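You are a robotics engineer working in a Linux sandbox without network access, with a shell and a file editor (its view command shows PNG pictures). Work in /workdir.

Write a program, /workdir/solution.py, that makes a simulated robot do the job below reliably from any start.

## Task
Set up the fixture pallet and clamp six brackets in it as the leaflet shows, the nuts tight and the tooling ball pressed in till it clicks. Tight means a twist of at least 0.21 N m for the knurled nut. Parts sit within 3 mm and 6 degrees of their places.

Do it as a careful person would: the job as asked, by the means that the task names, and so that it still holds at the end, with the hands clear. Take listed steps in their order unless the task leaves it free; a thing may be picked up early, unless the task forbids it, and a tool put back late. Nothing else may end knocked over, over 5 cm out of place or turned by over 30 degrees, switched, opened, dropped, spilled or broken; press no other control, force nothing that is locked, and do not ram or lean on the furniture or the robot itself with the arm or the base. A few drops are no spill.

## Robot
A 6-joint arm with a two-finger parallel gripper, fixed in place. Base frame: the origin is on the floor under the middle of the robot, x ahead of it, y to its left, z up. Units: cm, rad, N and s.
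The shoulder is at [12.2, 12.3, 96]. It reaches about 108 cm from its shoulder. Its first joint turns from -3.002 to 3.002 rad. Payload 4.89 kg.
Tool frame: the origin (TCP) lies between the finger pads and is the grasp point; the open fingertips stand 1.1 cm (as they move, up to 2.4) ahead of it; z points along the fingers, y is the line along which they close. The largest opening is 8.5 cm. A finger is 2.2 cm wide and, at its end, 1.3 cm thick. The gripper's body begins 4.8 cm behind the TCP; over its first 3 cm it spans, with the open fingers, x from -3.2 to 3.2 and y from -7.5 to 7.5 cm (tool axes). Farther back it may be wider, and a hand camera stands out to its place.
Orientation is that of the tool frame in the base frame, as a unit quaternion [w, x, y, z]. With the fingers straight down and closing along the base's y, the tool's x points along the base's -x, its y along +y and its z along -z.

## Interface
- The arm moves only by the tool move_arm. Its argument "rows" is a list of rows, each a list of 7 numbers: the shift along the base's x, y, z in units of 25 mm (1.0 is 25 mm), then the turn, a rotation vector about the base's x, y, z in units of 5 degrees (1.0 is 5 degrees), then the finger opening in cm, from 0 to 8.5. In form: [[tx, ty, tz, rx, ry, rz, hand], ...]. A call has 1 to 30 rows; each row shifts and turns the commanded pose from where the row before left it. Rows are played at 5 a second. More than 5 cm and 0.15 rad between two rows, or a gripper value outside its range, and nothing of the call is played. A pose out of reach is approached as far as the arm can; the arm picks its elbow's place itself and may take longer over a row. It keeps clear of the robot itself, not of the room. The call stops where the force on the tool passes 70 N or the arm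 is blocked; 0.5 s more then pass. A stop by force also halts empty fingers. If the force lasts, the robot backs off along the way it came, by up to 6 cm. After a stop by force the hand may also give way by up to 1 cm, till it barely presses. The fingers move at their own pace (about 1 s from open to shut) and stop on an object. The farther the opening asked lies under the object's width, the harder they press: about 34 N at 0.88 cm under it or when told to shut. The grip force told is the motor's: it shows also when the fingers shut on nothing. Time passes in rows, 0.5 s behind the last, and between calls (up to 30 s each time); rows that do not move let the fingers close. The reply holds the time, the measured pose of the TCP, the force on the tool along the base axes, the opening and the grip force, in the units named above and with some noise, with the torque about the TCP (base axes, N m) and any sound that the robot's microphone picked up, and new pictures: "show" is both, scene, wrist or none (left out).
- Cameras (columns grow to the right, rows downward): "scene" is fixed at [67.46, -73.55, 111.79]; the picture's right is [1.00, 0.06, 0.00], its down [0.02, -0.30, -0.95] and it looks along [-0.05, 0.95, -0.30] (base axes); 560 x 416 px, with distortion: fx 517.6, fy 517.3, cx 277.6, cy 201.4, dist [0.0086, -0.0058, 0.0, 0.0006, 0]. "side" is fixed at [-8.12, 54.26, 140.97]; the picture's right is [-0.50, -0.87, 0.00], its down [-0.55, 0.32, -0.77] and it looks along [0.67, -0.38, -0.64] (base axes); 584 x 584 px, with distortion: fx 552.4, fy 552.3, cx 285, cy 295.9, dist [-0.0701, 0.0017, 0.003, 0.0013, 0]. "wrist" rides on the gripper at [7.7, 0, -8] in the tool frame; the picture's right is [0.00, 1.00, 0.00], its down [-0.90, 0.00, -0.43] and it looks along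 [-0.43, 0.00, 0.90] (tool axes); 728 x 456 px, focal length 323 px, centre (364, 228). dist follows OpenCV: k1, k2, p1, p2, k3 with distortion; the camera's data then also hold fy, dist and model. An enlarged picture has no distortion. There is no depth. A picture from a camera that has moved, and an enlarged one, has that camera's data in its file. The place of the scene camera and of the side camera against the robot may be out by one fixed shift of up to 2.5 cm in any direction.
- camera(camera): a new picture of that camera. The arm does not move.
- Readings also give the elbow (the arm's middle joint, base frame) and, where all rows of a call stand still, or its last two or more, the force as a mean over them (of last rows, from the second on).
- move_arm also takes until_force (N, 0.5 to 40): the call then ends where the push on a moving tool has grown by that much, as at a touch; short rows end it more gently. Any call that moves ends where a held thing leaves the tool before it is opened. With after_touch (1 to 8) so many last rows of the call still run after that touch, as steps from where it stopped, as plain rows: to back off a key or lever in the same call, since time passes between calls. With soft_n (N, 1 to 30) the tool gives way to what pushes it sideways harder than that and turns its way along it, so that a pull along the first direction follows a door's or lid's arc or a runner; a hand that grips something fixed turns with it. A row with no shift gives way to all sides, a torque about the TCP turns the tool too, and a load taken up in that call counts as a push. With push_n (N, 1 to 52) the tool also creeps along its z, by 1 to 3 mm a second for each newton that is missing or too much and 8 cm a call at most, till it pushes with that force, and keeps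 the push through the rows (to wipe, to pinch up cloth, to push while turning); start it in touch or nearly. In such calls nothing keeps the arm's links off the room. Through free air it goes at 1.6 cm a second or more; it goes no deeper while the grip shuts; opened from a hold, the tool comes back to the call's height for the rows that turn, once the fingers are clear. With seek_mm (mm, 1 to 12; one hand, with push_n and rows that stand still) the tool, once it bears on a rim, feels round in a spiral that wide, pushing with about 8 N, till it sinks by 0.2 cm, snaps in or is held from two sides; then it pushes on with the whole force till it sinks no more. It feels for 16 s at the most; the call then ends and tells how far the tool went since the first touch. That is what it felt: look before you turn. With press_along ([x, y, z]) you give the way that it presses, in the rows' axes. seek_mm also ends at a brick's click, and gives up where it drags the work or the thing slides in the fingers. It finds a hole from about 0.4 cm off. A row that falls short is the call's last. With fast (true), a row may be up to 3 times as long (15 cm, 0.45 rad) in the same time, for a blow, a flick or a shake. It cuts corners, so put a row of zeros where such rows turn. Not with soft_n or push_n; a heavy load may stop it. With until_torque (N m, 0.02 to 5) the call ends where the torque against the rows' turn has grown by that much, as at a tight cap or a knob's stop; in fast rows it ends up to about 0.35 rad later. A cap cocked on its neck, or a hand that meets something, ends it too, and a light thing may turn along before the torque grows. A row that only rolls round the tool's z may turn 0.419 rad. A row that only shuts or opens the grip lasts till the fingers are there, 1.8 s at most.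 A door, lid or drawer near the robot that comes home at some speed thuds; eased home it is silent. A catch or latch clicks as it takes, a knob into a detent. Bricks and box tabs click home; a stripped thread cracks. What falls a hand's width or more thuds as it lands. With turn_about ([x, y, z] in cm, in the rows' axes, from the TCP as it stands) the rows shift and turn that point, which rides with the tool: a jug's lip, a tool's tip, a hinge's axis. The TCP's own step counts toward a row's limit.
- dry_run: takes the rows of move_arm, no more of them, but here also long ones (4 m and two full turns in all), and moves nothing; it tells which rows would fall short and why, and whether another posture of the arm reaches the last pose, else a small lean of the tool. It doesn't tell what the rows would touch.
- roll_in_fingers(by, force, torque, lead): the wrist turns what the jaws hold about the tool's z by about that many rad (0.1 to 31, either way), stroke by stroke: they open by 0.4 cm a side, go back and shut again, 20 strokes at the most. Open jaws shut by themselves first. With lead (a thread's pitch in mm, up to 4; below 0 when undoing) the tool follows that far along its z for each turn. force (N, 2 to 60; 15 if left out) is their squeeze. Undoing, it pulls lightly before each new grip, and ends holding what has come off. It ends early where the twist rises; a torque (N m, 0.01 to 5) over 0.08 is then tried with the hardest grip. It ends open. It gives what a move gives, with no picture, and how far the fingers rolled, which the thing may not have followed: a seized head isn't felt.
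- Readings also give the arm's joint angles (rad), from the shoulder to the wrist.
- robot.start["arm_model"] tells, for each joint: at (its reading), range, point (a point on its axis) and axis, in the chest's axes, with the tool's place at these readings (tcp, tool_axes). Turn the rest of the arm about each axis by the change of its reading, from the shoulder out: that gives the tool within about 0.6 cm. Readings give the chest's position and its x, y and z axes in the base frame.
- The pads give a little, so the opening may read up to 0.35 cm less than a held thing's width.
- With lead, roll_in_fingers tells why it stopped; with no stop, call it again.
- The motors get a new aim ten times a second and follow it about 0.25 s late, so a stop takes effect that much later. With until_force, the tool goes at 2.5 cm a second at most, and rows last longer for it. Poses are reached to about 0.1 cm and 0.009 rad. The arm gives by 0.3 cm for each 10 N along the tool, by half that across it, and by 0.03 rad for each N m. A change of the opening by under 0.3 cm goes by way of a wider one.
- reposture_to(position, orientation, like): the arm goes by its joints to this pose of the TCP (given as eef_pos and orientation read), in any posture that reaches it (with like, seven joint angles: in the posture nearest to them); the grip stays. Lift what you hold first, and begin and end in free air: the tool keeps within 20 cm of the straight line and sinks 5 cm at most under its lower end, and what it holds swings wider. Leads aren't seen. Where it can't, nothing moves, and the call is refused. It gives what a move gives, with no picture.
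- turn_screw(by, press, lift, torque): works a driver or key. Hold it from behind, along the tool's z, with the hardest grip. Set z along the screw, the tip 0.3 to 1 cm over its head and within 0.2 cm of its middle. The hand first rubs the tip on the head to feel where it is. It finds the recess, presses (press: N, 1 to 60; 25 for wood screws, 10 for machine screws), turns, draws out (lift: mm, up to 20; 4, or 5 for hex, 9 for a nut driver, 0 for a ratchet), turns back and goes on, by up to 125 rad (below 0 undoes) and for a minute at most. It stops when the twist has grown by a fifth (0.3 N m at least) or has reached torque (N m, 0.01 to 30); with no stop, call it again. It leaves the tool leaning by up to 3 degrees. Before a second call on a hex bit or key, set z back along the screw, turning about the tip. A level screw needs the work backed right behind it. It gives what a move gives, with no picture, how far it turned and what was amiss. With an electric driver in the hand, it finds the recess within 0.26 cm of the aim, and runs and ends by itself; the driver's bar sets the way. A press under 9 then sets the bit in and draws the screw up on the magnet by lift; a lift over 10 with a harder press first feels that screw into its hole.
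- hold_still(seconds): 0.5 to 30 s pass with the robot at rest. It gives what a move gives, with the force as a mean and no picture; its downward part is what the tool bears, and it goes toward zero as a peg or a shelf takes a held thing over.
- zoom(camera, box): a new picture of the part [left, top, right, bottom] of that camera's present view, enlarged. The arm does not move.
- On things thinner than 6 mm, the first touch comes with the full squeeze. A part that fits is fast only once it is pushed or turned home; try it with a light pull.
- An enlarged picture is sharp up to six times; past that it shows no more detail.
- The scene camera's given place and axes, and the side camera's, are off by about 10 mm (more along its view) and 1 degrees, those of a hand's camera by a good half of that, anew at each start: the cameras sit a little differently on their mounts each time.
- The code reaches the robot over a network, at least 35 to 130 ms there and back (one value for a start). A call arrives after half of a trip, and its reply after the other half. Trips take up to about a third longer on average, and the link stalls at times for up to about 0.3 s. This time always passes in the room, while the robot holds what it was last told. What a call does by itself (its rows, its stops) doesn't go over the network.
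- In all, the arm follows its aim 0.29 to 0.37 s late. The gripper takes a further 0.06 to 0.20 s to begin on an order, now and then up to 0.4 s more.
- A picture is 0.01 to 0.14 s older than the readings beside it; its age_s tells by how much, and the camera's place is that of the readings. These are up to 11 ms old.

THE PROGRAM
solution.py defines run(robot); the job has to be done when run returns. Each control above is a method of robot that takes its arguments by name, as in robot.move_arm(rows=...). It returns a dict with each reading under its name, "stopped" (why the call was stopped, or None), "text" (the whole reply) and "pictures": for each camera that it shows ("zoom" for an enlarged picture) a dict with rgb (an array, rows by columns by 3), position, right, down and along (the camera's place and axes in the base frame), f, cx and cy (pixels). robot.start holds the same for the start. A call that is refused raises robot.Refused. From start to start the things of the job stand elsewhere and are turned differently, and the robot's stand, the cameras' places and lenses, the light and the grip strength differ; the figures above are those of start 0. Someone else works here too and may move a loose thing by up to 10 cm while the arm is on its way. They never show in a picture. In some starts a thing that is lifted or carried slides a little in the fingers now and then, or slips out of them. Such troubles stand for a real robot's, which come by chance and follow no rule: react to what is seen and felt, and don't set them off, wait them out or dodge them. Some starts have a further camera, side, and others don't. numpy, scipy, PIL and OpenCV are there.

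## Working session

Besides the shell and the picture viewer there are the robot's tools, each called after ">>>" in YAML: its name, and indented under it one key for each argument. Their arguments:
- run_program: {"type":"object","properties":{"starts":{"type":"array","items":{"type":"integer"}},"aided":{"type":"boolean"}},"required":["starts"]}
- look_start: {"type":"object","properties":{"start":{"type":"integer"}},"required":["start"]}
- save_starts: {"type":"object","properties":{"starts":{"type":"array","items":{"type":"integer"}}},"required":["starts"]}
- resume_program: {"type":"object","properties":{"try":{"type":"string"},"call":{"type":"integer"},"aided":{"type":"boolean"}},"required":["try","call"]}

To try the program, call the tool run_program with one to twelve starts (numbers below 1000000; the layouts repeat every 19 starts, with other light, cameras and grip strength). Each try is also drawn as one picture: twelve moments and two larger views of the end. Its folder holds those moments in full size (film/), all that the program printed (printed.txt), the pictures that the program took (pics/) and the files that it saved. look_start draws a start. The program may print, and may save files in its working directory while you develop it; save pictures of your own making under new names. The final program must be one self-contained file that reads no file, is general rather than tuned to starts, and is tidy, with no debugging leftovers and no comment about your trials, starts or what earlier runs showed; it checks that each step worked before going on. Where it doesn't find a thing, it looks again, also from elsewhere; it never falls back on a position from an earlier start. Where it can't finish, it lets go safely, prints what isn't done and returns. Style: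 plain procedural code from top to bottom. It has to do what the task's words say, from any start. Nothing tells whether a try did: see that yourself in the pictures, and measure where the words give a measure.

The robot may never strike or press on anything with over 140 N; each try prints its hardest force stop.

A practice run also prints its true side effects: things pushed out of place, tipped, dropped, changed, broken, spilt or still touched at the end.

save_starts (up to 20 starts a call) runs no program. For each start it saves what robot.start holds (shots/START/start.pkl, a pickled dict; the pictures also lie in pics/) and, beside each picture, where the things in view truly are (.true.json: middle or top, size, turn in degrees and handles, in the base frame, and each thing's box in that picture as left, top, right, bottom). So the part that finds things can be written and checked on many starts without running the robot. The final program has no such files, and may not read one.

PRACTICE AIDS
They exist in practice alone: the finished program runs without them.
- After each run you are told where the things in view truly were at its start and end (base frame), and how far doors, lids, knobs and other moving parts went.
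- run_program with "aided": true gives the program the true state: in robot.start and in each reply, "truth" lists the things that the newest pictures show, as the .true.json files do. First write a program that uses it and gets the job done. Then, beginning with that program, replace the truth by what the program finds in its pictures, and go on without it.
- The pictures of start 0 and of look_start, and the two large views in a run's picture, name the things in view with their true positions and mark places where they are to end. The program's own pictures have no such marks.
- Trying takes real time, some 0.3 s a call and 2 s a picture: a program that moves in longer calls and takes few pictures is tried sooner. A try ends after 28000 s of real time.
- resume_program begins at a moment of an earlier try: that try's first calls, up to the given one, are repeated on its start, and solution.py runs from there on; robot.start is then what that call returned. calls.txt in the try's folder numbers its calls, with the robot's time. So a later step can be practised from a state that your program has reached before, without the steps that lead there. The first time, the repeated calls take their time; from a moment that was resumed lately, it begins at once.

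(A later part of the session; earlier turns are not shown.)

```bash
cd /workdir && sed -n 1,480p solution.py
```

```text
"""Set up the fixture pallet: three nests, six brackets, three straps, washers and nuts, and the tooling ball.

Lengths are in cm and angles in rad.  A pose is a 4 x 4 matrix.  The pallet's frame has its origin at the foot of
the middle stud, x along the studs towards the datum bush, y to the back and z up.  A part's frame has its origin in
the middle of its underside.
"""
import re
from functools import lru_cache

import cv2
import numpy as np
from scipy.optimize import least_squares
from scipy.spatial import ConvexHull
from scipy.spatial.transform import Rotation

# ---------------------------------------------------------------- poses

UP = np.array([0.0, 0.0, 1.0])


def make_pose(shift=(0, 0, 0), turn=(0, 0, 0)):
    pose = np.eye(4)
    pose[:3, :3] = cv2.Rodrigues(np.array(turn, float))[0]
    pose[:3, 3] = shift
    return pose


def flat_pose(x, y, z, yaw=0.0):
    return make_pose((x, y, z), (0, 0, yaw))


def raised(pose, height):
    return flat_pose(0, 0, height) @ pose


def inverse(pose):
    return np.linalg.inv(pose)


def apply(pose, points):
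    return np.asarray(points, float) @ pose[:3, :3].T + pose[:3, 3]


def turn_of(pose):
    return Rotation.from_matrix(pose[:3, :3]).as_rotvec()


def yaw_of(pose):
    return np.arctan2(pose[1, 0], pose[0, 0])


def shifted(pose, values):
    """The pose moved by values[:3] and turned about its own origin by values[3:], in the outer frame's axes."""
    turn = (0, 0, values[3]) if len(values) == 4 else values[3:]
    return flat_pose(*(pose[:3, 3] + values[:3])) @ make_pose(turn=turn) @ flat_pose(*-pose[:3, 3]) @ pose


def difference(pose, other):
    """The shift and turn that take the other pose to this one."""
    return np.r_[pose[:3, 3] - other[:3, 3], turn_of(pose @ inverse(other))]


def wrap(angle, period=2 * np.pi):
    return (angle + period / 2) % period - period / 2


def unit(vectors):
    return vectors / np.maximum(np.linalg.norm(vectors, axis=-1, keepdims=True), 1e-9)


def span(a, b):
    """Distance between two points, seen from above."""
    return float(np.hypot(a[0] - b[0], a[1] - b[1]))


def best_of(scored):
    """The (score, thing) pair with the highest score."""
    return max(scored, key=lambda item: item[0])


# ---------------------------------------------------------------- wire models

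def new_model(step):
    """Fixed edges, round bodies whose outline depends on the view, and convex solids that hide edges."""
    return {"step": step, "edges": [], "rods": [], "balls": [], "pieces": [], "solids": []}


def add_line(model, a, b):
    a, b = np.array(a, float), np.array(b, float)
    count = max(2, int(round(np.linalg.norm(b - a) / model["step"])))
    share = (np.arange(count)[:, None] + 1.0) / (count + 1)
    model["edges"].append((a + share * (b - a), np.tile(unit(b - a), (count, 1))))


def add_loop(model, corners):
    for a, b in zip(corners, corners[1:] + corners[:1]):
        add_line(model, a, b)


def rectangle(x0, x1, y0, y1, z):
    return [(x0, y0, z), (x1, y0, z), (x1, y1, z), (x0, y1, z)]


def add_circle(model, centre, radius, axis=2):
    count = max(14, int(round(2 * np.pi * radius / model["step"])))
    angle = np.arange(count) * 2 * np.pi / count
    radial = np.roll(np.stack([np.cos(angle), np.sin(angle), 0 * angle], 1), axis - 2, 1)
    tangent = np.roll(np.stack([-np.sin(angle), np.cos(angle), 0 * angle], 1), axis - 2, 1)
    model["edges"].append((np.array(centre) + radius * radial, tangent))


def add_hole(model, x, y, radius, height):
    add_circle(model, (x, y, 0), radius)
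    add_circle(model, (x, y, height), radius)


def solid_of(corners):
    """The convex body round some corners, as the normals and offsets of its faces."""
    faces = np.unique(ConvexHull(corners).equations.round(5), axis=0)
    return faces[:, :3], -faces[:, 3]


def add_solid(model, corners):
    model["pieces"].append(np.array(corners, float))
    model["solids"].append(solid_of(corners))


def block(x0, x1, y0, y1, z0, z1):
    return rectangle(x0, x1, y0, y1, z0) + rectangle(x0, x1, y0, y1, z1)


def prism(x, y, radius, z0, z1):
    return [(x + radius * np.cos(a), y + radius * np.sin(a), z) for a in np.arange(16) * np.pi / 8 for z in (z0, z1)]


def add_box(model, x0, x1, y0, y1, z0, z1):
    top, bottom = rectangle(x0, x1, y0, y1, z1), rectangle(x0, x1, y0, y1, z0)
    add_loop(model, top)
    add_loop(model, bottom)
    for a, b in zip(top, bottom):
        add_line(model, a, b)
    add_solid(model, top + bottom)


def add_rod(model, x, y, radius, z0, z1, rims=()):
    model["rods"].append((x, y, radius, z0, z1))
    add_solid(model, prism(x, y, 0.995 * radius, z0, z1))
    for z in rims:
        add_circle(model, (x, y, z), radius)


def points_on(pieces, spacing):
    """The corners of some convex pieces and the points halfway between them, thinned out to a spacing."""
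    points = np.vstack([((corners[:, None] + corners) / 2).reshape(-1, 3) for corners in pieces])
    return points[np.unique((points / spacing).round(), axis=0, return_index=True)[1]]


def hidden(points, eye, solids):
    """Which points have a solid between themselves and the eye."""
    result = np.zeros(len(points), bool)
    for normals, offsets in solids:
        outside = normals @ points.T - (offsets - 0.015)[:, None]
        rate = (normals @ eye - offsets + 0.015)[:, None] - outside + 1e-9
        crossing = -outside / rate
        first = np.where(rate < 0, crossing, 0).max(0, initial=0)
        result |= first < np.where(rate < 0, 1, crossing).min(0, initial=1)
    return result


def outline(model, eye):
    """The model's edges as seen from the eye, hidden ones included: a list of (points, tangents)."""
    edges = list(model["edges"])
    for x, y, radius, z0, z1 in model["rods"]:
        count = max(2, int(round((z1 - z0) / model["step"])))
        heights = z0 + (z1 - z0) * (np.arange(count) + 1.0) / (count + 1)
        away = span(eye, (x, y))
        if away > 3 * radius:
            for side in (-1, 1):
                angle = np.arctan2(eye[1] - y, eye[0] - x) + side * np.arccos(radius / away)
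                foot = np.array([x + radius * np.cos(angle), y + radius * np.sin(angle), 0])
                edges.append((foot + heights[:, None] * UP, np.tile(UP, (count, 1))))
    for centre, radius in model["balls"]:
        sight = unit(eye - centre)
        first = unit(np.cross(sight, (0.6, 0.8, 0)))
        second = np.cross(sight, first)
        angle = np.arange(40)[:, None] * np.pi / 20
        edges.append((centre + radius * (np.cos(angle) * first + np.sin(angle) * second),
                      np.cos(angle) * second - np.sin(angle) * first))
    return edges


# ---------------------------------------------------------------- pictures

def project(view, points):
    local = (points - view["pose"][:3, 3]) @ view["pose"][:3, :3]
    return view["centre"] + view["f"] * local[..., :2] / np.maximum(local[..., 2:], 0.5)


def sight_lines(view, pixels):
    flat = (np.asarray(pixels, float) - view["centre"]) / view["f"]
    return np.concatenate([flat, np.ones_like(flat[..., :1])], -1) @ view["pose"][:3, :3].T


def on_plane(view, pixels, z):
    lines, eye = sight_lines(view, pixels), view["pose"][:3, 3]
    return eye + lines * (z - eye[2]) / np.minimum(lines[..., 2:], -1e-3)


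def in_picture(view, pixels, margin):
    height, width = view["rgb"].shape[:2]
    u, v = pixels[..., 0], pixels[..., 1]
    return (u >= margin) & (v >= margin) & (u <= width - 1 - margin) & (v <= height - 1 - margin)


def mask_at(view, mask, points):
    """A mask's values at points in the room; False outside the picture."""
    pixels = project(view, points)
    spots = np.rint(pixels).astype(int)
    return in_picture(view, pixels, 0) & mask[spots[..., 1].clip(0, mask.shape[0] - 1),
                                              spots[..., 0].clip(0, mask.shape[1] - 1)]


def disc(radius):
    return cv2.getStructuringElement(cv2.MORPH_ELLIPSE, (2 * radius + 1, 2 * radius + 1))


def silhouette(view, pieces, margin):
    """The pixels that some convex pieces cover, and a margin round them."""
    covered = np.zeros(view["rgb"].shape[:2], np.uint8)
    for corners in pieces:
        cv2.fillConvexPoly(covered, cv2.convexHull(project(view, corners).astype(np.int32)), 1)
    return cv2.dilate(covered, disc(margin)) > 0


def sample(image, pixels):
    grid = np.asarray(pixels, np.float32).reshape(len(pixels), -1, 2)
    values = cv2.remap(image, grid, None, cv2.INTER_LINEAR, borderMode=cv2.BORDER_REPLICATE)
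    return values.reshape(pixels.shape[:-1] + image.shape[2:])


def tones(view):
    """The picture with its dark shades spread out, so that edges count alike on black and on bright parts."""
    if "tones" not in view:
        view["tones"] = cv2.GaussianBlur(np.sqrt(view["rgb"].astype(np.float32) + 6) * 16, (0, 0), 0.9)
    return view["tones"]


def seen_edges(view, model, pose):
    """The visible edge points in the model's frame, their pixels, and the edges' normals in the picture."""
    eye = apply(inverse(pose), view["pose"][:3, 3])
    edges = outline(model, eye)
    points, tangents = np.vstack([e[0] for e in edges]), np.vstack([e[1] for e in edges])
    world = apply(pose, points)
    pixels = project(view, world)
    keep = in_picture(view, pixels, 4) & (np.abs(np.sum(unit(eye - points) * tangents, 1)) < 0.96)
    keep &= ~hidden(points, eye, model["solids"])
    doubtful = keep & ~mask_at(view, view["unscreened"], world)
    if doubtful.any():
        keep[doubtful] = ~hidden(world[doubtful], view["pose"][:3, 3], view["screens"])
    along = unit(project(view, apply(pose, points + 0.01 * tangents)) - pixels)
    return points[keep], pixels[keep], np.stack([-along[:, 1], along[:, 0]], 1)[keep]


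def match_edges(view, pixels, normals, reach):
    """For each model point, the offset (px) along its normal to the likeliest edge, and how clear that edge is."""
    steps = np.arange(-int(reach) - 2, int(reach) + 3)
    along = np.stack([normals[:, 1], -normals[:, 0]], 1)
    grid = (pixels[:, None, None] + steps[:, None, None] * normals[:, None, None]
            + np.linspace(-2, 2, 3)[:, None] * along[:, None, None])
    profile = sample(tones(view), grid).mean(2)
    slope = np.linalg.norm(profile[:, 2:] - profile[:, :-2], axis=2) / 2
    before, here, after = slope[:, :-2], slope[:, 1:-1], slope[:, 2:]
    steps = steps[2:-2]
    merit = np.sqrt(here) * ((here >= before) & (here > after)) * np.exp(-0.7 * (steps / reach) ** 2)
    rows, best = np.arange(len(pixels)), merit.argmax(1)
    a, b, c = before[rows, best], here[rows, best], after[rows, best]
    offset = steps[best] + np.clip((a - c) / np.minimum(2 * (a - 2 * b + c), -1e-6), -0.5, 0.5)
    return offset, np.clip((b - 1.2) / 5, 0, 1) * (merit[rows, best] > 0)


def pixels_per_cm(view, pose):
    return view["f"] / np.linalg.norm(view["pose"][:3, 3] - pose[:3, 3])


def fit_edges(model, scene_of, spread, reaches):
    """Fit parameters so that the model's edges fall on the pictures' edges.

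    scene_of(parameters) gives a list of (view, pose of the model); the parameters start at zero and are expected
    within spread.  reaches (cm) says how far edges are looked for in each round.
    """
    spread = np.array(spread, float)
    values = np.zeros(len(spread))
    for reach in reaches:
        matches = []
        for view, pose in scene_of(values):
            points, pixels, normals = seen_edges(view, model, pose)
            reach_px = max(2.0, reach * pixels_per_cm(view, pose))
            offset, clear = match_edges(view, pixels, normals, reach_px) if len(points) else (np.zeros(0),) * 2
            matches.append((points, pixels + offset[:, None] * normals, normals, clear, np.full(len(points), reach_px)))

        def misses(trial):
            return np.concatenate([np.sum((project(view, apply(pose, m[0])) - m[1]) * m[2], 1)
                                   for (view, pose), m in zip(scene_of(trial), matches)])

        clear, scale = np.concatenate([m[3] for m in matches]), 0.3 * np.concatenate([m[4] for m in matches])
        miss = misses(values)
        slopes = np.stack([(misses(values + 1e-4 * step) - miss) / 1e-4 for step in np.eye(len(values))], 1)
        change = np.zeros(len(values))
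        for widen in (2.5, 1.5, 1.0, 1.0):
            weight = clear / (1 + ((miss + slopes @ change) / (widen * scale)) ** 2) ** 2 / (3 * scale) ** 2
            change = -np.linalg.solve(slopes.T @ (slopes * weight[:, None]) + np.diag(spread ** -2),
                                      slopes.T @ (weight * miss) + values / spread ** 2)
        values = values + change
    return values


def double_angle(normals):
    return np.stack([normals[:, 0] ** 2 - normals[:, 1] ** 2, 2 * normals[:, 0] * normals[:, 1]], 1)


def edge_field(view, shrink):
    """Edge directions as double-angle vectors, at 1 / shrink of the picture's size and within its focus, if any."""
    if ("field", shrink) not in view:
        small, focus = (cv2.resize(image, None, fx=1 / shrink, fy=1 / shrink, interpolation=cv2.INTER_AREA)
                        for image in (tones(view), view.get("focus", np.ones(view["rgb"].shape[:2], np.float32))))
        gx, gy = cv2.Sobel(small, -1, 1, 0) / 8, cv2.Sobel(small, -1, 0, 1) / 8
        xx, yy, xy = (cv2.transform(product, np.ones((1, 3))) for product in (gx * gx, gy * gy, gx * gy))
        view["field", shrink] = np.dstack([xx - yy, 2 * xy]) * (focus / (xx + yy + 40))[..., None]
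    return view["field", shrink]


def agreement(view, model, pose, slack=0.05):
    """The share of the model's visible edge points that have an edge of the right direction within slack."""
    points, pixels, normals = seen_edges(view, model, pose)
    if len(points) < 12:
        return 0.0
    slack_px = max(1.0, slack * pixels_per_cm(view, pose))
    offset, clear = match_edges(view, pixels, normals, slack_px + 2)
    found = sample(edge_field(view, 1), pixels + offset[:, None] * normals)
    parallel = np.sum(unit(found) * double_angle(normals), 1) > 0.5
    return float(np.mean(np.minimum(2 * clear, 1) * (np.abs(offset) < slack_px) * parallel))


def slide_scores(view, model, pose, shifts, step):
    """How well the model's edges suit the picture after each of many shifts, which lie about step apart."""
    points, _, normals = seen_edges(view, model, pose)
    if len(points) < 12:
        return np.zeros(len(shifts))
    shrink, some = max(1, int(round(step * pixels_per_cm(view, pose)))), slice(None, None, 1 + len(points) // 160)
    local = apply(inverse(view["pose"]) @ pose, points[some]).T.astype(np.float32)
    moves = (shifts @ view["pose"][:3, :3]).T.astype(np.float32)
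    scale = np.float32(view["f"] / shrink) / (local[2] + moves[2][:, None])
    centre = ((view["centre"] + 0.5) / shrink - 0.5).astype(np.float32)
    u, v = ((local[k] + moves[k][:, None]) * scale + centre[k] for k in (0, 1))
    found = cv2.remap(edge_field(view, shrink), u, v, cv2.INTER_NEAREST).reshape(len(shifts), -1)
    return found @ double_angle(normals[some]).ravel().astype(np.float32) / local.shape[1]


def peaks(views, model, pose, radius, turns, step, count):
    """Slide the model by up to radius and turn it about the vertical; gives the best few (score, pose), set apart."""
    ticks = np.arange(-np.ceil(radius / step), np.ceil(radius / step) + 1) * step
    shifts = np.stack(np.meshgrid(ticks, ticks, 0), -1).reshape(-1, 3)
    shifts = shifts[np.linalg.norm(shifts, axis=1) <= radius + step / 2]
    middle, fits = flat_pose(*apply(pose, model["middle"])), []
    poses = [middle @ flat_pose(0, 0, 0, turn) @ inverse(middle) @ pose for turn in turns]
    scores = np.mean([[slide_scores(view, model, turned, shifts, step) for view in views] for turned in poses], 1)
    for _ in range(count):
        turn, shift = np.unravel_index(scores.argmax(), scores.shape)
        fits.append((scores[turn, shift], flat_pose(*shifts[shift]) @ poses[turn]))
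        scores[:, np.linalg.norm(shifts - shifts[shift], axis=1) < 3.5 * step] = -1
    return fits


def search(views, model, pose, radius, turns, step):
    return peaks(views, model, pose, radius, turns, step, 1)[0]


def refine(views, model, pose, spread, reaches):
    """The pose that fits best; spread is how far it may shift (3 values) and turn (1 or 3 values)."""
    return shifted(pose, fit_edges(model, lambda v: [(view, shifted(pose, v)) for view in views], spread, reaches))


# ---------------------------------------------------------------- the parts, as made

BENCH_HEIGHT = 74.0     # only a first guess: the pallet's measured height replaces it
PALLET = (-16.4, 16.4, -5.22, 7.62, -2.2, 0.0)
STUDS = (-9.6, 0.0, 9.6)
STUD_TOP = 6.3
BUSH = (4.8, 6.0, 1.6)


def pallet_model():
    model = new_model(0.3)
    add_loop(model, rectangle(*PALLET[:4], 0))
    add_solid(model, block(*PALLET))
    for x in STUDS:
        add_rod(model, x, 0, 0.378, 0, STUD_TOP - 0.1, [0])
        add_circle(model, (x, 0, STUD_TOP), 0.275)
        for y in (-2.8, 2.8):
            add_rod(model, x, y, 0.29, 0, 0.5, [0])
    add_rod(model, *BUSH[:2], 1.0, 0, BUSH[2], [0, BUSH[2]])
    add_circle(model, BUSH, 0.5)
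    for x in (-15.6, 15.6):
        for y in (-4.4, 6.8):
            add_circle(model, (x, y, 0.02), 0.435)
    return dict(model, middle=np.array([0, 1.2, 0]))


def nest_model():
    model = new_model(0.2)
    add_box(model, -4.19, 4.19, -3.88, 3.88, 0, 1.2)
    add_rod(model, 0, 0, 0.9, 1.2, 3.35, [1.2, 3.35])
    add_hole(model, 0, 0, 0.45, 3.4)
    for side in (-1, 1):
        add_hole(model, 0, 2.8 * side, 0.32, 1.2)
        add_loop(model, rectangle(1.04 * side, 3.76 * side, -3.46, 3.46, 1.2))
    return dict(model, middle=np.array([0, 0, 1.2]))


def bracket_model():
    """The big bore is at the +y end."""
    model = new_model(0.15)
    add_box(model, -1.195, 1.195, -3.29, 3.29, 0, 0.7)
    add_box(model, -0.685, 0.685, 1.9, 2.89, 3.28, 3.6)
    add_box(model, -0.685, 0.685, -2.89, -1.9, 3.28, 3.6)
    add_solid(model, block(-0.4, 0.4, -2.8, 2.8, 0.7, 3.0))
    for x in (-0.4, 0.4):
        add_line(model, (x, -1.6, 3.0), (x, 1.6, 3.0))
        add_line(model, (x, -2.8, 0.7), (x, 2.8, 0.7))
    return dict(model, middle=np.array([0, 0, 1.6]))


def bores_model():
    """Only the bracket's two bores: they tell its ends apart."""
    model = dict(bracket_model(), step=0.1, edges=[])
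    for x in (-0.4, 0.4):
        add_circle(model, (x, 1.7, 1.9), 0.8, 0)
        add_circle(model, (x, -1.2, 1.8), 0.3, 0)
    return model


def strap_model():
    model = new_model(0.15)
    add_loop(model, rectangle(-3.79, 3.79, -1.38, 1.38, 0))
    add_loop(model, rectangle(-2.6, 2.6, -1.38, 1.38, 1.2))
    add_hole(model, 0, 0, 0.5, 1.2)
    for end in (-1, 1):
        add_line(model, (3.79 * end, -1.38, 0.8), (3.79 * end, 1.38, 0.8))
        for y in (-1.38, 1.38):
            add_line(model, (3.79 * end, y, 0.8), (2.6 * end, y, 1.2))
            add_line(model, (3.79 * end, y, 0), (3.79 * end, y, 0.8))
    add_solid(model, block(-3.79, 3.79, -1.38, 1.38, 0, 0.8) + rectangle(-2.6, 2.6, -1.38, 1.38, 1.2))
    return dict(model, middle=np.array([0, 0, 0.6]))


def chamfers_model():
    """Only the upper edges of the strap's chamfers: they tell its top from its underside."""
    model = dict(strap_model(), step=0.08, edges=[])
    for x in (-2.6, 2.6):
        add_line(model, (x, -1.2, 1.2), (x, 1.2, 1.2))
    return model


def washer_model():
    model = new_model(0.1)
    add_rod(model, 0, 0, 1.2, 0.03, 0.57, [0.03, 0.57])
    add_hole(model, 0, 0, 0.445, 0.6)
    return dict(model, middle=np.array([0, 0, 0.3]))


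def nut_model():
    model = new_model(0.1)
    add_rod(model, 0, 0, 1.47, 0.6, 1.8, [0.6, 1.8])
    add_rod(model, 0, 0, 0.9, 0, 0.6, [0])
    add_hole(model, 0, 0, 0.425, 1.8)
    return dict(model, middle=np.array([0, 0, 1.2]))


def ball_model():
    model = new_model(0.1)
```

```bash
cd /workdir && sed -n 480,900p solution.py
```

```text
    model = new_model(0.1)
    add_solid(model, prism(0, 0, 0.25, 0, 0.14))
    add_rod(model, 0, 0, 0.392, 0.14, 1.3, [0.14])
    add_rod(model, 0, 0, 0.795, 1.3, 2.43, [1.3, 2.43])
    add_circle(model, (0, 0, 2.5), 0.735)
    add_rod(model, 0, 0, 0.3, 2.5, 3.1)
    model["balls"].append((np.array([0, 0, 3.63]), 0.623))
    add_solid(model, prism(0, 0, 0.6, 3.5, 3.76) + prism(0, 0, 0.3, 3.1, 4.15))
    return dict(model, middle=np.array([0, 0, 2.2]))


def holder_model():
    """The ball's empty holder stays where it is; it is looked for only because it resembles a washer."""
    model = new_model(0.12)
    add_rod(model, 0, 0, 1.99, 0, 0.28, [0, 0.28])
    add_rod(model, 0, 0, 0.9, 0.28, 1.97, [0.28, 1.97])
    add_circle(model, (0, 0, 1.97), 0.45)
    return dict(model, middle=np.array([0, 0, 0.6]))


MODELS = {"pallet": pallet_model(), "nest": nest_model(), "bracket": bracket_model(), "strap": strap_model(),
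          "washer": washer_model(), "nut": nut_model(), "ball": ball_model(), "holder": holder_model(),
          "bores": bores_model(), "chamfers": chamfers_model()}
SIZE = {"nest": (8.4, 7.8, 3.4), "bracket": (2.4, 6.6, 3.6), "strap": (7.6, 2.76, 1.2), "washer": (2.4, 2.4, 0.6),
        "nut": (3.0, 3.0, 1.8), "ball": (1.6, 1.6, 4.3), "holder": (4.0, 4.0, 2.0)}
POINTS = {kind: points_on(MODELS[kind]["pieces"], 0.5) for kind in SIZE}
ROUND = ("washer", "nut", "ball", "holder")
# The sides on which a part can lie, its underside first, and from what tilt it drops back on to each.
SIDES = {"nest": [((0, 0, -1), 0.4), ((1, 0, 0), 0), ((-1, 0, 0), 0)],
         "bracket": [((0, 0, -1), 0.35), ((0.985, 0, 0.173), 0.2), ((-0.985, 0, 0.173), 0.2), ((0, 0, 1), 0)],
         "strap": [((0, 0, -1), 0.6), ((0, 1, 0), 0.08), ((0, -1, 0), 0.08), ((0, 0, 1), 0.3)],
         "washer": [((0, 0, -1), 0.5)],
         "nut": [((0, 0, -1), 0.25), ((1, 0, 0), 0.08), ((-1, 0, 0), 0.08), ((0, 0, 1), 0.3)],
         "ball": [((0, 0, -1), 0), ((1, 0, 0), 0), ((-1, 0, 0), 0)]}


def middle_of(kind, pose):
    return apply(pose, MODELS[kind]["middle"])


def underside(kind, pose):
    """The height of a part's lowest point."""
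    return min(apply(pose, corners)[:, 2].min() for corners in MODELS[kind]["pieces"])


def upright(pose):
    return pose[2, 2] > 0.9999


def turned_over(kind, pose):
    return pose @ make_pose((0, 0, SIZE[kind][2]), (np.pi, 0, 0))


def resting_pose(kind, pose, side, height):
    """The pose turned about the part's middle until a side of it is down, with that side at a height."""
    down, middle = unit(pose[:3, :3] @ side), flat_pose(*middle_of(kind, pose))
    turn = unit(np.cross(UP, down) + (1e-8, 0, 0)) * np.arccos(np.clip(-down[2], -1, 1))
    pose = middle @ make_pose(turn=turn) @ inverse(middle) @ pose
    return raised(pose, height - underside(kind, pose))


# ---------------------------------------------------------------- the arm and the hand

OPEN = 8.5
LOW_WAY, HIGH_WAY = 6.3, 12.0   # above the bench: the hand and its load clear any loose part, or the full pallet
LANE = 16.0     # how far behind the studs the way between the pallet and the leaflet runs
CAMERA_PITCH = np.radians(25.5)
CAMERA_MOUNT = make_pose((7.7, 0, -8), (0, -CAMERA_PITCH, 0)) @ flat_pose(0, 0, 0, np.pi / 2)


def finger_reach(gap):
    """How far the fingertips stand ahead of the TCP: they swing on 5.7 cm links."""
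    return 2.4 - 5.715 + np.sqrt(5.715 ** 2 - (gap / 2 - 0.62) ** 2)


def hand_pieces(gap):
    """The corners of the hand's convex pieces, in the tool frame."""
    tip, half = finger_reach(gap), gap / 2
    inner, outer = (half + 0.65, tip - 4.35), (half + 2.44, tip - 5.0)

    def rounded(*pivots):
        return [(y + 0.7 * np.cos(a), z + 0.7 * np.sin(a)) for y, z in pivots for a in np.arange(8) * np.pi / 4]

    pad = [(half - 0.03, tip + 0.04), (half + 0.8, tip + 0.04), (half + 0.8, tip - 3.8), (half - 0.03, tip - 3.8)]
    back = [(half + 0.7, tip - 0.1), (half + 1.4, tip - 0.7), (half + 1.7, tip - 3.8), (half + 0.7, tip - 3.8)]
    shapes = [(1.15, pad), (0.8, back), (0.8, rounded(inner, outer)), (2.0, rounded((1.27, -7.65), inner)),
              (1.4, rounded((6.7, -3.9), (6.2, -8.7)))]
    pieces = [np.array([(x, side * y, z) for y, z in shape for x in (-width, width)])
              for width, shape in shapes for side in (-1, 1)]
    return pieces + [np.array(rectangle(-1.4, 1.4, -2.5, 2.5, -4.8) + rectangle(-3.3, 3.3, -4.4, 4.4, -7.0)
                              + rectangle(-3.8, 3.8, -4.4, 4.4, -14))]


@lru_cache
def hand_points(gap):
    """Points on the fingers, the hand, the camera, the box opposite it and the wrist, to test for room."""
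    pieces, tip = hand_pieces(gap), finger_reach(gap)
    tips = [np.array(block(-1.1, 1.1, side * gap / 2, side * (gap / 2 + 1.3), tip - 1, tip)) for side in (-1, 1)]
    backs = [np.linspace((x, side * (gap / 2 + 1.4), tip - 0.7), (x, side * (gap / 2 + 3.15), tip - 4.7), 6)
             for x in (-0.8, 0, 0.8) for side in (-1, 1)]
    body = [np.array(corners) for corners in (block(3, 10.5, -5, 5, -13, -6.3), block(-7.5, -3, -3.5, 3.5, -15, -8),
                                              block(-5.5, 5.5, -5.5, 5.5, -30, -15))]
    return np.vstack([points_on(tips + backs + pieces[:4], 0.4), points_on(pieces[4:] + body, 1.0)])


def tool_pose(position, heading, lean=0.0):
    """Fingers down, with the hand camera facing along heading; lean swings the fingers that way."""
    return flat_pose(*position, heading) @ make_pose(turn=(0, np.pi - lean, 0))


def arm_lengths(start):
    """The few measures of the arm that decide what it can reach."""
    arm = start["arm_model"]
    points, axes = np.array(arm["point"]), np.array(arm["axis"])
    flat = points - np.outer((points - points[0]) @ axes[1], axes[1])
    return {"shoulder": points[0] + start["chest position"], "offset": (points[6] - points[0]) @ axes[1],
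            "limbs": np.linalg.norm(flat[3] - flat[1]) + np.linalg.norm(flat[4] - flat[3]),
            "wrist": np.linalg.norm(np.cross(flat[6] - flat[4], axes[6])),
            "hand": (np.array(arm["tcp"]) - points[5]) @ axes[6], "roll": arm["range"][6][1]}


def wrist_frame(cell, pose):
    """For a tool pose: the forearm's end as seen from the shoulder, and the ways across the arm and along the wrist."""
    arm = cell["arm"]
    centre = pose[:3, 3] - arm["hand"] * pose[:3, 2] - arm["shoulder"]
    bearing = np.arctan2(centre[1], centre[0]) - np.arcsin(min(1.0, arm["offset"] / np.hypot(*centre[:2])))
    across = np.array([-np.sin(bearing), np.cos(bearing), 0])
    outward = unit(np.cross(pose[:3, 2], across))
    return centre - arm["wrist"] * outward, across, outward


def posture(cell, pose):
    """For a tool pose: the length that the arm has to spare, and the angle of its last joint."""
    end, across, outward = wrist_frame(cell, pose)
    spare = cell["arm"]["limbs"] - np.linalg.norm(end - cell["arm"]["offset"] * across)
    return spare, np.arctan2(outward @ pose[:3, 1], -outward @ pose[:3, 0])


def forearm_points(cell, pose):
    """Points under the forearm's end, which comes low when the tool leans far."""
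    end, across, _ = wrist_frame(cell, pose)
    steps = [(a, b, c) for a in (4, -2, -8, -14, -19) for b, c in ((0, -6), (4.5, -4), (-4.5, -4), (-12, -2))]
    return cell["arm"]["shoulder"] + end + np.array(steps) @ np.array([across, np.cross(across, UP), UP])


def reachable(cell, pose, spare=1.0):
    length, roll = posture(cell, pose)
    return length > spare and abs(roll) < cell["arm"]["roll"] - 0.1


def bearing_of(cell, point):
    """The direction from the arm's axis to a point."""
    away = np.asarray(point[:2]) - cell["arm"]["shoulder"][:2]
    return np.arctan2(away[1], away[0])


def note(cell, reply):
    """Keep a reply's readings."""
    w, x, y, z = reply["orientation"]
    cell["tool"] = make_pose(reply["eef_pos"], Rotation.from_quat([x, y, z, w]).as_rotvec())
    cell["reply"], cell["gap"] = reply, reply["finger_gap"]
    cell["heard"] += "".join(line for line in reply["text"].splitlines() if line.startswith("heard"))
    return reply


def rows_between(cell, start, goal, stride):
    """Poses from start to goal; the hand rolls the way round that its last joint allows."""
    first, last = posture(cell, start)[1], posture(cell, goal)[1]
    roll = last - first
    swing = turn_of(goal @ flat_pose(0, 0, 0, -roll) @ inverse(start))
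    if abs(roll) < 0.5:
        roll, swing = 0.0, turn_of(goal @ inverse(start))
    shift = goal[:3, 3] - start[:3, 3]
    count = int(max(1, np.ceil(np.linalg.norm(shift) / stride), np.ceil((abs(roll) + np.linalg.norm(swing)) / 0.14)))
    poses = []
    for share in np.arange(1, count + 1) / count:
        pose = make_pose(turn=share * swing) @ start @ flat_pose(0, 0, 0, share * roll)
        pose[:3, 3] = start[:3, 3] + share * shift
        poses.append(pose)
    return poses


def move(cell, goals, opening=None, stride=4.0, rest=0, **options):
    """Move the tool through the goal poses; gives the reason if the move was stopped."""
    if opening is not None:
        cell["opening"] = float(np.clip(opening, 0, OPEN))
    poses = [cell["aim"]]
    for goal in goals:
        if np.abs(goal - poses[-1]).max() > 1e-4:
            poses += rows_between(cell, poses[-1], goal, stride)
    poses += poses[-1:] * rest
    for first in range(0, len(poses) - 1, 30):
        part = poses[first:first + 31]
        rows = [[*((b[:3, 3] - a[:3, 3]) / 2.5).tolist(), *(np.degrees(turn_of(b @ inverse(a))) / 5).tolist(),
                 cell["opening"]] for a, b in zip(part, part[1:])]
        reply = note(cell, cell["robot"].move_arm(rows=rows, show="none", **options))
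        cell["aim"] = part[-1]
        if reply["stopped"] or np.abs(difference(cell["aim"], cell["tool"]) * (1, 1, 1, 15, 15, 15)).max() > 0.3:
            cell["aim"] = cell["tool"]
        if reply["stopped"]:
            return reply["stopped"]
    return None


def settle(cell, goal):
    """Correct what the readings show to be left of the way to the goal."""
    for _ in range(5):
        miss = difference(goal, cell["tool"])
        if (np.abs(miss) < (0.06, 0.06, 0.1, 0.008, 0.008, 0.008)).all():
            return
        cell["aim"] = shifted(goal, -0.7 * miss)
        if move(cell, [goal], rest=1, until_force=10):
            return


def clear_height(cell, heights, pose):
    """How high the tool has to be for the hand and its load to pass over a map of heights."""
    points, grasp = [hand_points(OPEN), hand_points(0.0)], cell["grasp"]
    if grasp:
        points.append(apply(grasp["held"], POINTS[grasp["kind"]]))
    points = apply(pose, np.vstack(points))
    above = points[:, 2] - cell["bench"]
    lift = (np.maximum(grid_values(cell, heights, points) + 2, LOW_WAY) - above).max()
    return pose[2, 3] + max(0.0, min(lift, HIGH_WAY - above.min()))


def route(cell, goal, heights, by_lane):
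    """Poses that lead to above a goal, over whatever stands on the way.

    Behind the lane, by the leaflet, the way goes straight in and out; by_lane makes it do so in front of the lane too.
    """
    ends, corners = (cell["aim"], goal), []
    for pose in ends:
        behind = apply(inverse(cell["pallet"]), pose[:3, 3])[1] - LANE
        if span(cell["aim"][:3, 3], goal[:3, 3]) > 10 and (by_lane or behind > 0):
            lower_by = by_lane * (pose[2, 3] - min(end[2, 3] for end in ends))
            corners.append(flat_pose(*(-behind * cell["pallet"][:3, 1] - lower_by * UP)) @ pose)
    path = [cell["aim"]]
    for corner in corners + [goal]:
        path += rows_between(cell, path[-1], corner, 3.5)
    needed, steps = np.array([clear_height(cell, heights, pose) for pose in path]), np.arange(len(path))
    levels = (needed - 2.0 * (np.abs(steps - steps[:, None]) - 1).clip(0)).max(1)
    return [raised(pose, level - pose[2, 3]) for pose, level in zip(path, levels)]


def travel(cell, goal, opening=None):
    """Go to a pose; a load is carried round by the lane behind the pallet where that keeps it lower."""
    heights = cv2.dilate(np.max([known_heights(cell), cell["others"]], 0), disc(int(3 / GRID)))
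    path = route(cell, goal, heights, False)
    if cell["grasp"]:
        other = route(cell, goal, heights, True)
        lowest = min(pose[2, 3] for pose in path + other)
        costs = [sum((pose[2, 3] - lowest + 0.4) * span(pose[:3, 3], last[:3, 3]) for last, pose in zip(way, way[1:]))
                 for way in (path, other)]
        if costs[1] < costs[0] and all(reachable(cell, pose, 0.3) for pose in other):
            path = other
    return (move(cell, path[:1], opening, 2.5) or move(cell, path, stride=4.5)
            or move(cell, [goal], stride=2.5, rest=1, until_force=15))


# ---------------------------------------------------------------- the hand camera

def add_screens(view, pieces):
    """Note the things that stand in a picture's way."""
    view["screens"] = view.get("screens", []) + [solid_of(corners) for corners in pieces]
    view["unscreened"] = view.get("unscreened", True) & ~silhouette(view, pieces, 3)
    view.setdefault("clear", view["unscreened"])


def make_view(cell, picture, on_hand=True):
    """A picture with its camera's pose; that of the hand camera is taken from the tool and the calibrated mount."""
    axes = Rotation.from_matrix(np.array([picture["right"], picture["down"], picture["along"]]).T)
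    told = make_pose(picture["position"], axes.as_rotvec())
    view = {"rgb": np.ascontiguousarray(picture["rgb"]), "f": picture["f"], "pose": told,
            "centre": np.array([picture["cx"], picture["cy"]]) - 0.5, "gains": cell["gains"]}
    if on_hand:
        view["tool"] = flat_pose(*cell["offset"]) @ told @ inverse(CAMERA_MOUNT)
        view["pose"] = view["tool"] @ cell["mount"]
        add_screens(view, [apply(view["tool"], corners) for corners in hand_pieces(cell["gap"])])
    return view


def wide_view(cell):
    return make_view(cell, cell["robot"].camera(camera="wrist")["pictures"]["wrist"])


def close_view(cell, point, radius):
    """An enlarged picture that shows radius round a point."""
    lens = dict(cell["lens"], pose=cell["tool"] @ cell["mount"])
    height, width = lens["rgb"].shape[:2]
    half_height = np.clip(radius * pixels_per_cm(lens, flat_pose(*point)), height / 12, height / 2)
    half = half_height * np.array([width / height, 1])
    middle = np.clip(project(lens, point), half, (width, height) - half)
    box = [int(round(edge)) for edge in (*(middle - half), *(middle + half))]
    return make_view(cell, cell["robot"].zoom(camera="wrist", box=box)["pictures"]["zoom"])


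def looking_at(point, distance, heading, lean):
    """The tool pose that puts a point in the middle of the hand camera's picture."""
    pose = tool_pose((0, 0, 0), heading, lean)
    pose[:3, 3] = np.asarray(point) - apply(pose @ CAMERA_MOUNT, (0, 0, distance))
    return pose


def viewpoint(cell, point, distance, lean, turn=0.0):
    """A pose that looks at a point from the robot's side, turned aside; it draws back for want of reach or room."""
    for share in np.linspace(0, 1, 25):
        heading = bearing_of(cell, point) + turn * (1 - share)
        pose = looking_at(point, distance + 8 * share, heading, lean + share * (0.7 - lean))
        points = apply(pose, hand_points(OPEN))
        has_room = (points[:, 2] - cell["bench"] > grid_values(cell, cell["others"], points)).all()
        if has_room and reachable(cell, pose, 2):
            break
    return pose


def open_cell(robot):
    """The state that all steps share."""
    start = robot.start
    cell = {"robot": robot, "arm": arm_lengths(start), "opening": OPEN, "grasp": None, "heard": "",
            "mount": CAMERA_MOUNT, "offset": np.zeros(3), "gains": None,    # the hand camera's calibration
            "placed": [], "loose": [], "faults": [],                        # how the job stands
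            "surveys": 0, "hunts": [], "failed grasps": [],                 # what has been tried
            "others": np.full(GRID_SHAPE, HIGH_WAY, np.float32)}            # heights of all that is not a part
    note(cell, start)
    cell["aim"] = cell["tool"]
    cell["offset"] = cell["tool"][:3, 3] - make_view(cell, start["pictures"]["wrist"])["tool"][:3, 3]
    cell["lens"] = make_view(cell, start["pictures"]["wrist"])
    return cell


# ---------------------------------------------------------------- colours

def balance(picture):
    """The gains that give the green bench in a picture its usual colour and brightness."""
    rgb = cv2.blur(picture, (5, 5)).reshape(-1, 3)[::7].astype(float)
    greenness = 1 - (rgb[:, 0] + rgb[:, 2] + 16) / (2 * rgb[:, 1] + 16)
    bench = rgb[(greenness > 0.09) & (greenness < 0.25) & (rgb[:, 1] > 70) & (rgb[:, 1] >= rgb.max(1))]
    return np.array([128, 157, 136]) / np.median(bench, 0) if len(bench) > 500 else np.ones(3)


def colours(view):
    """Masks of the picture's colours."""
    if "colours" not in view:
        gains = balance(view["rgb"]) if view["gains"] is None else view["gains"]
        rgb = cv2.GaussianBlur((view["rgb"] * gains).astype(np.float32), (0, 0), 0.7)
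        red, green, blue = (rgb[..., k] + 8 for k in range(3))
        masks = {"green": (green > 1.08 * red) & (green > 1.04 * blue) & (green > 0.55 * (red + blue)) & (green > 65),
                 "blue": (red < np.where(blue > 145, 0.9, 0.66) * blue) & (green < 1.02 * blue) & (blue > 75),
                 "red": ((green < np.where(red > 200, 0.8, 0.62) * red) & (green - blue < 0.3 * (red - green))
                         & (red > 35)),
                 "orange": (blue < 0.52 * red) & (green - blue >= 0.2 * red) & (red > green) & (red > 45)}
        masks["grey"] = ~(masks["green"] | masks["blue"] | masks["red"] | masks["orange"])
        masks["light"] = masks["grey"] & (green > 122)
        masks["dark"] = masks["grey"] & (green < 140)
        even = cv2.morphologyEx(green, cv2.MORPH_GRADIENT, disc(1)) < 0.11 * green
        masks["bare"] = (masks["green"] | masks["blue"]) & even
        masks["shiny"] = ~(masks["bare"] | masks["red"] | masks["orange"])
        view["colours"] = masks
    return view["colours"]


# ---------------------------------------------------------------- finding the pallet and calibrating the camera

def spot_pallet(cell, view):
    """The pallet's pose in a picture taken from high above, or None."""
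    eye, scale = view["pose"][:3, 3], 3
    ticks = np.arange(-70 * scale, 70 * scale) / scale
    ground = np.concatenate(np.meshgrid(eye[0] + ticks, eye[1] + ticks, BENCH_HEIGHT - PALLET[4]), -1)
    grey = mask_at(view, colours(view)["grey"], ground).astype(np.uint8)
    fits = [(0.6, None)]
    for width in (2, 4):
        plates = cv2.morphologyEx(cv2.medianBlur(grey, 7), cv2.MORPH_OPEN, disc(width * scale))
        for contour in cv2.findContours(plates, cv2.RETR_EXTERNAL, cv2.CHAIN_APPROX_SIMPLE)[0]:
            (u, v), sides, angle = cv2.minAreaRect(contour)
            if not (26 < max(sides) / scale < 44 and 10 < min(sides) / scale < 19):
                continue
            middle = ground[int(v), int(u)]
            yaw = np.radians(angle if sides[0] > sides[1] else angle + 90)
            if np.sin(bearing_of(cell, middle) - yaw) < 0:
                yaw += np.pi
            for size in (1.0, (PALLET[3] - PALLET[2]) * scale / min(sides)):
                pose = flat_pose(*(eye + size * (middle - eye)), yaw) @ flat_pose(*-MODELS["pallet"]["middle"])
                pose = search([view], MODELS["pallet"], pose, 4, np.radians(np.arange(-8, 9, 2)), 0.3)[1]
                pose = refine([view], MODELS["pallet"], pose, (2, 2, 3, 0.05), (1.2, 0.8, 0.6, 0.4, 0.3))
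                fits.append((agreement(view, MODELS["pallet"], pose, 0.2), pose))
    return best_of(fits)[1]


def find_pallet(cell):
    """Look down where the scene camera shows the orange nests, then all along the space in front of the robot."""
    scene = make_view(cell, cell["robot"].start["pictures"]["scene"], on_hand=False)
    rows, columns = np.nonzero(cv2.erode(colours(scene)["orange"].astype(np.uint8), disc(1)))
    places = [cell["tool"][:2, 3]] + [62 * np.array([np.cos(a), np.sin(a)]) for a in (0.4, 0.0, 0.8, -0.4, 1.2, -0.8)]
    if len(rows) > 30:
        places.insert(0, np.median(on_plane(scene, np.stack([columns, rows], 1), BENCH_HEIGHT + 1.2), 0)[:2])
    for place in places:
        place = place * np.clip(np.hypot(*place) - 8, 48, 66) / np.hypot(*place)
        move(cell, [looking_at((*place, BENCH_HEIGHT), 52, bearing_of(cell, place), -CAMERA_PITCH)], OPEN, rest=1)
        view = wide_view(cell)
        pose = spot_pallet(cell, view)
        if pose is not None:
            cell["gains"] = balance(view["rgb"])
            return pose
    return None


def calibrate(cell, pallet):
    """Fit the pallet's pose and the hand camera's true mount to pictures from several sides; True if they agree."""
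    model, views, marks, gaps = MODELS["pallet"], [], [], []
    corners = np.array(rectangle(-10, 10, -4, 6, 0) + [(x, 0, STUD_TOP) for x in STUDS])
    for x, distance, heading, lean, radius in ((0, 36, 0, -0.6, 12), (0, 30, 0, 0.35, 11), (4.8, 22, 1.3, 0, 9),
                                               (4.8, 19, 0, 0, 7), (-1, 22, -1.4, 0, 9)):
        point = apply(pallet, (x, 1.2, 2))
        move(cell, [looking_at(point, distance, yaw_of(pallet) + np.pi / 2 + heading, lean)], rest=2)
        view = close_view(cell, point, radius)
        pose = search([view], model, pallet, 2.5, np.radians([-2, -1, 0, 1, 2]), 0.2)[1]
        pose = refine([view], model, pose, (1, 1, 2, 0.02, 0.02, 0.02), (0.8, 0.6, 0.4, 0.3, 0.2, 0.1))
        gaps.append(cell["tool"][:3, 3] - view["tool"][:3, 3])
        if agreement(view, model, pose, 0.08) > 0.55:
            views.append(view)
```

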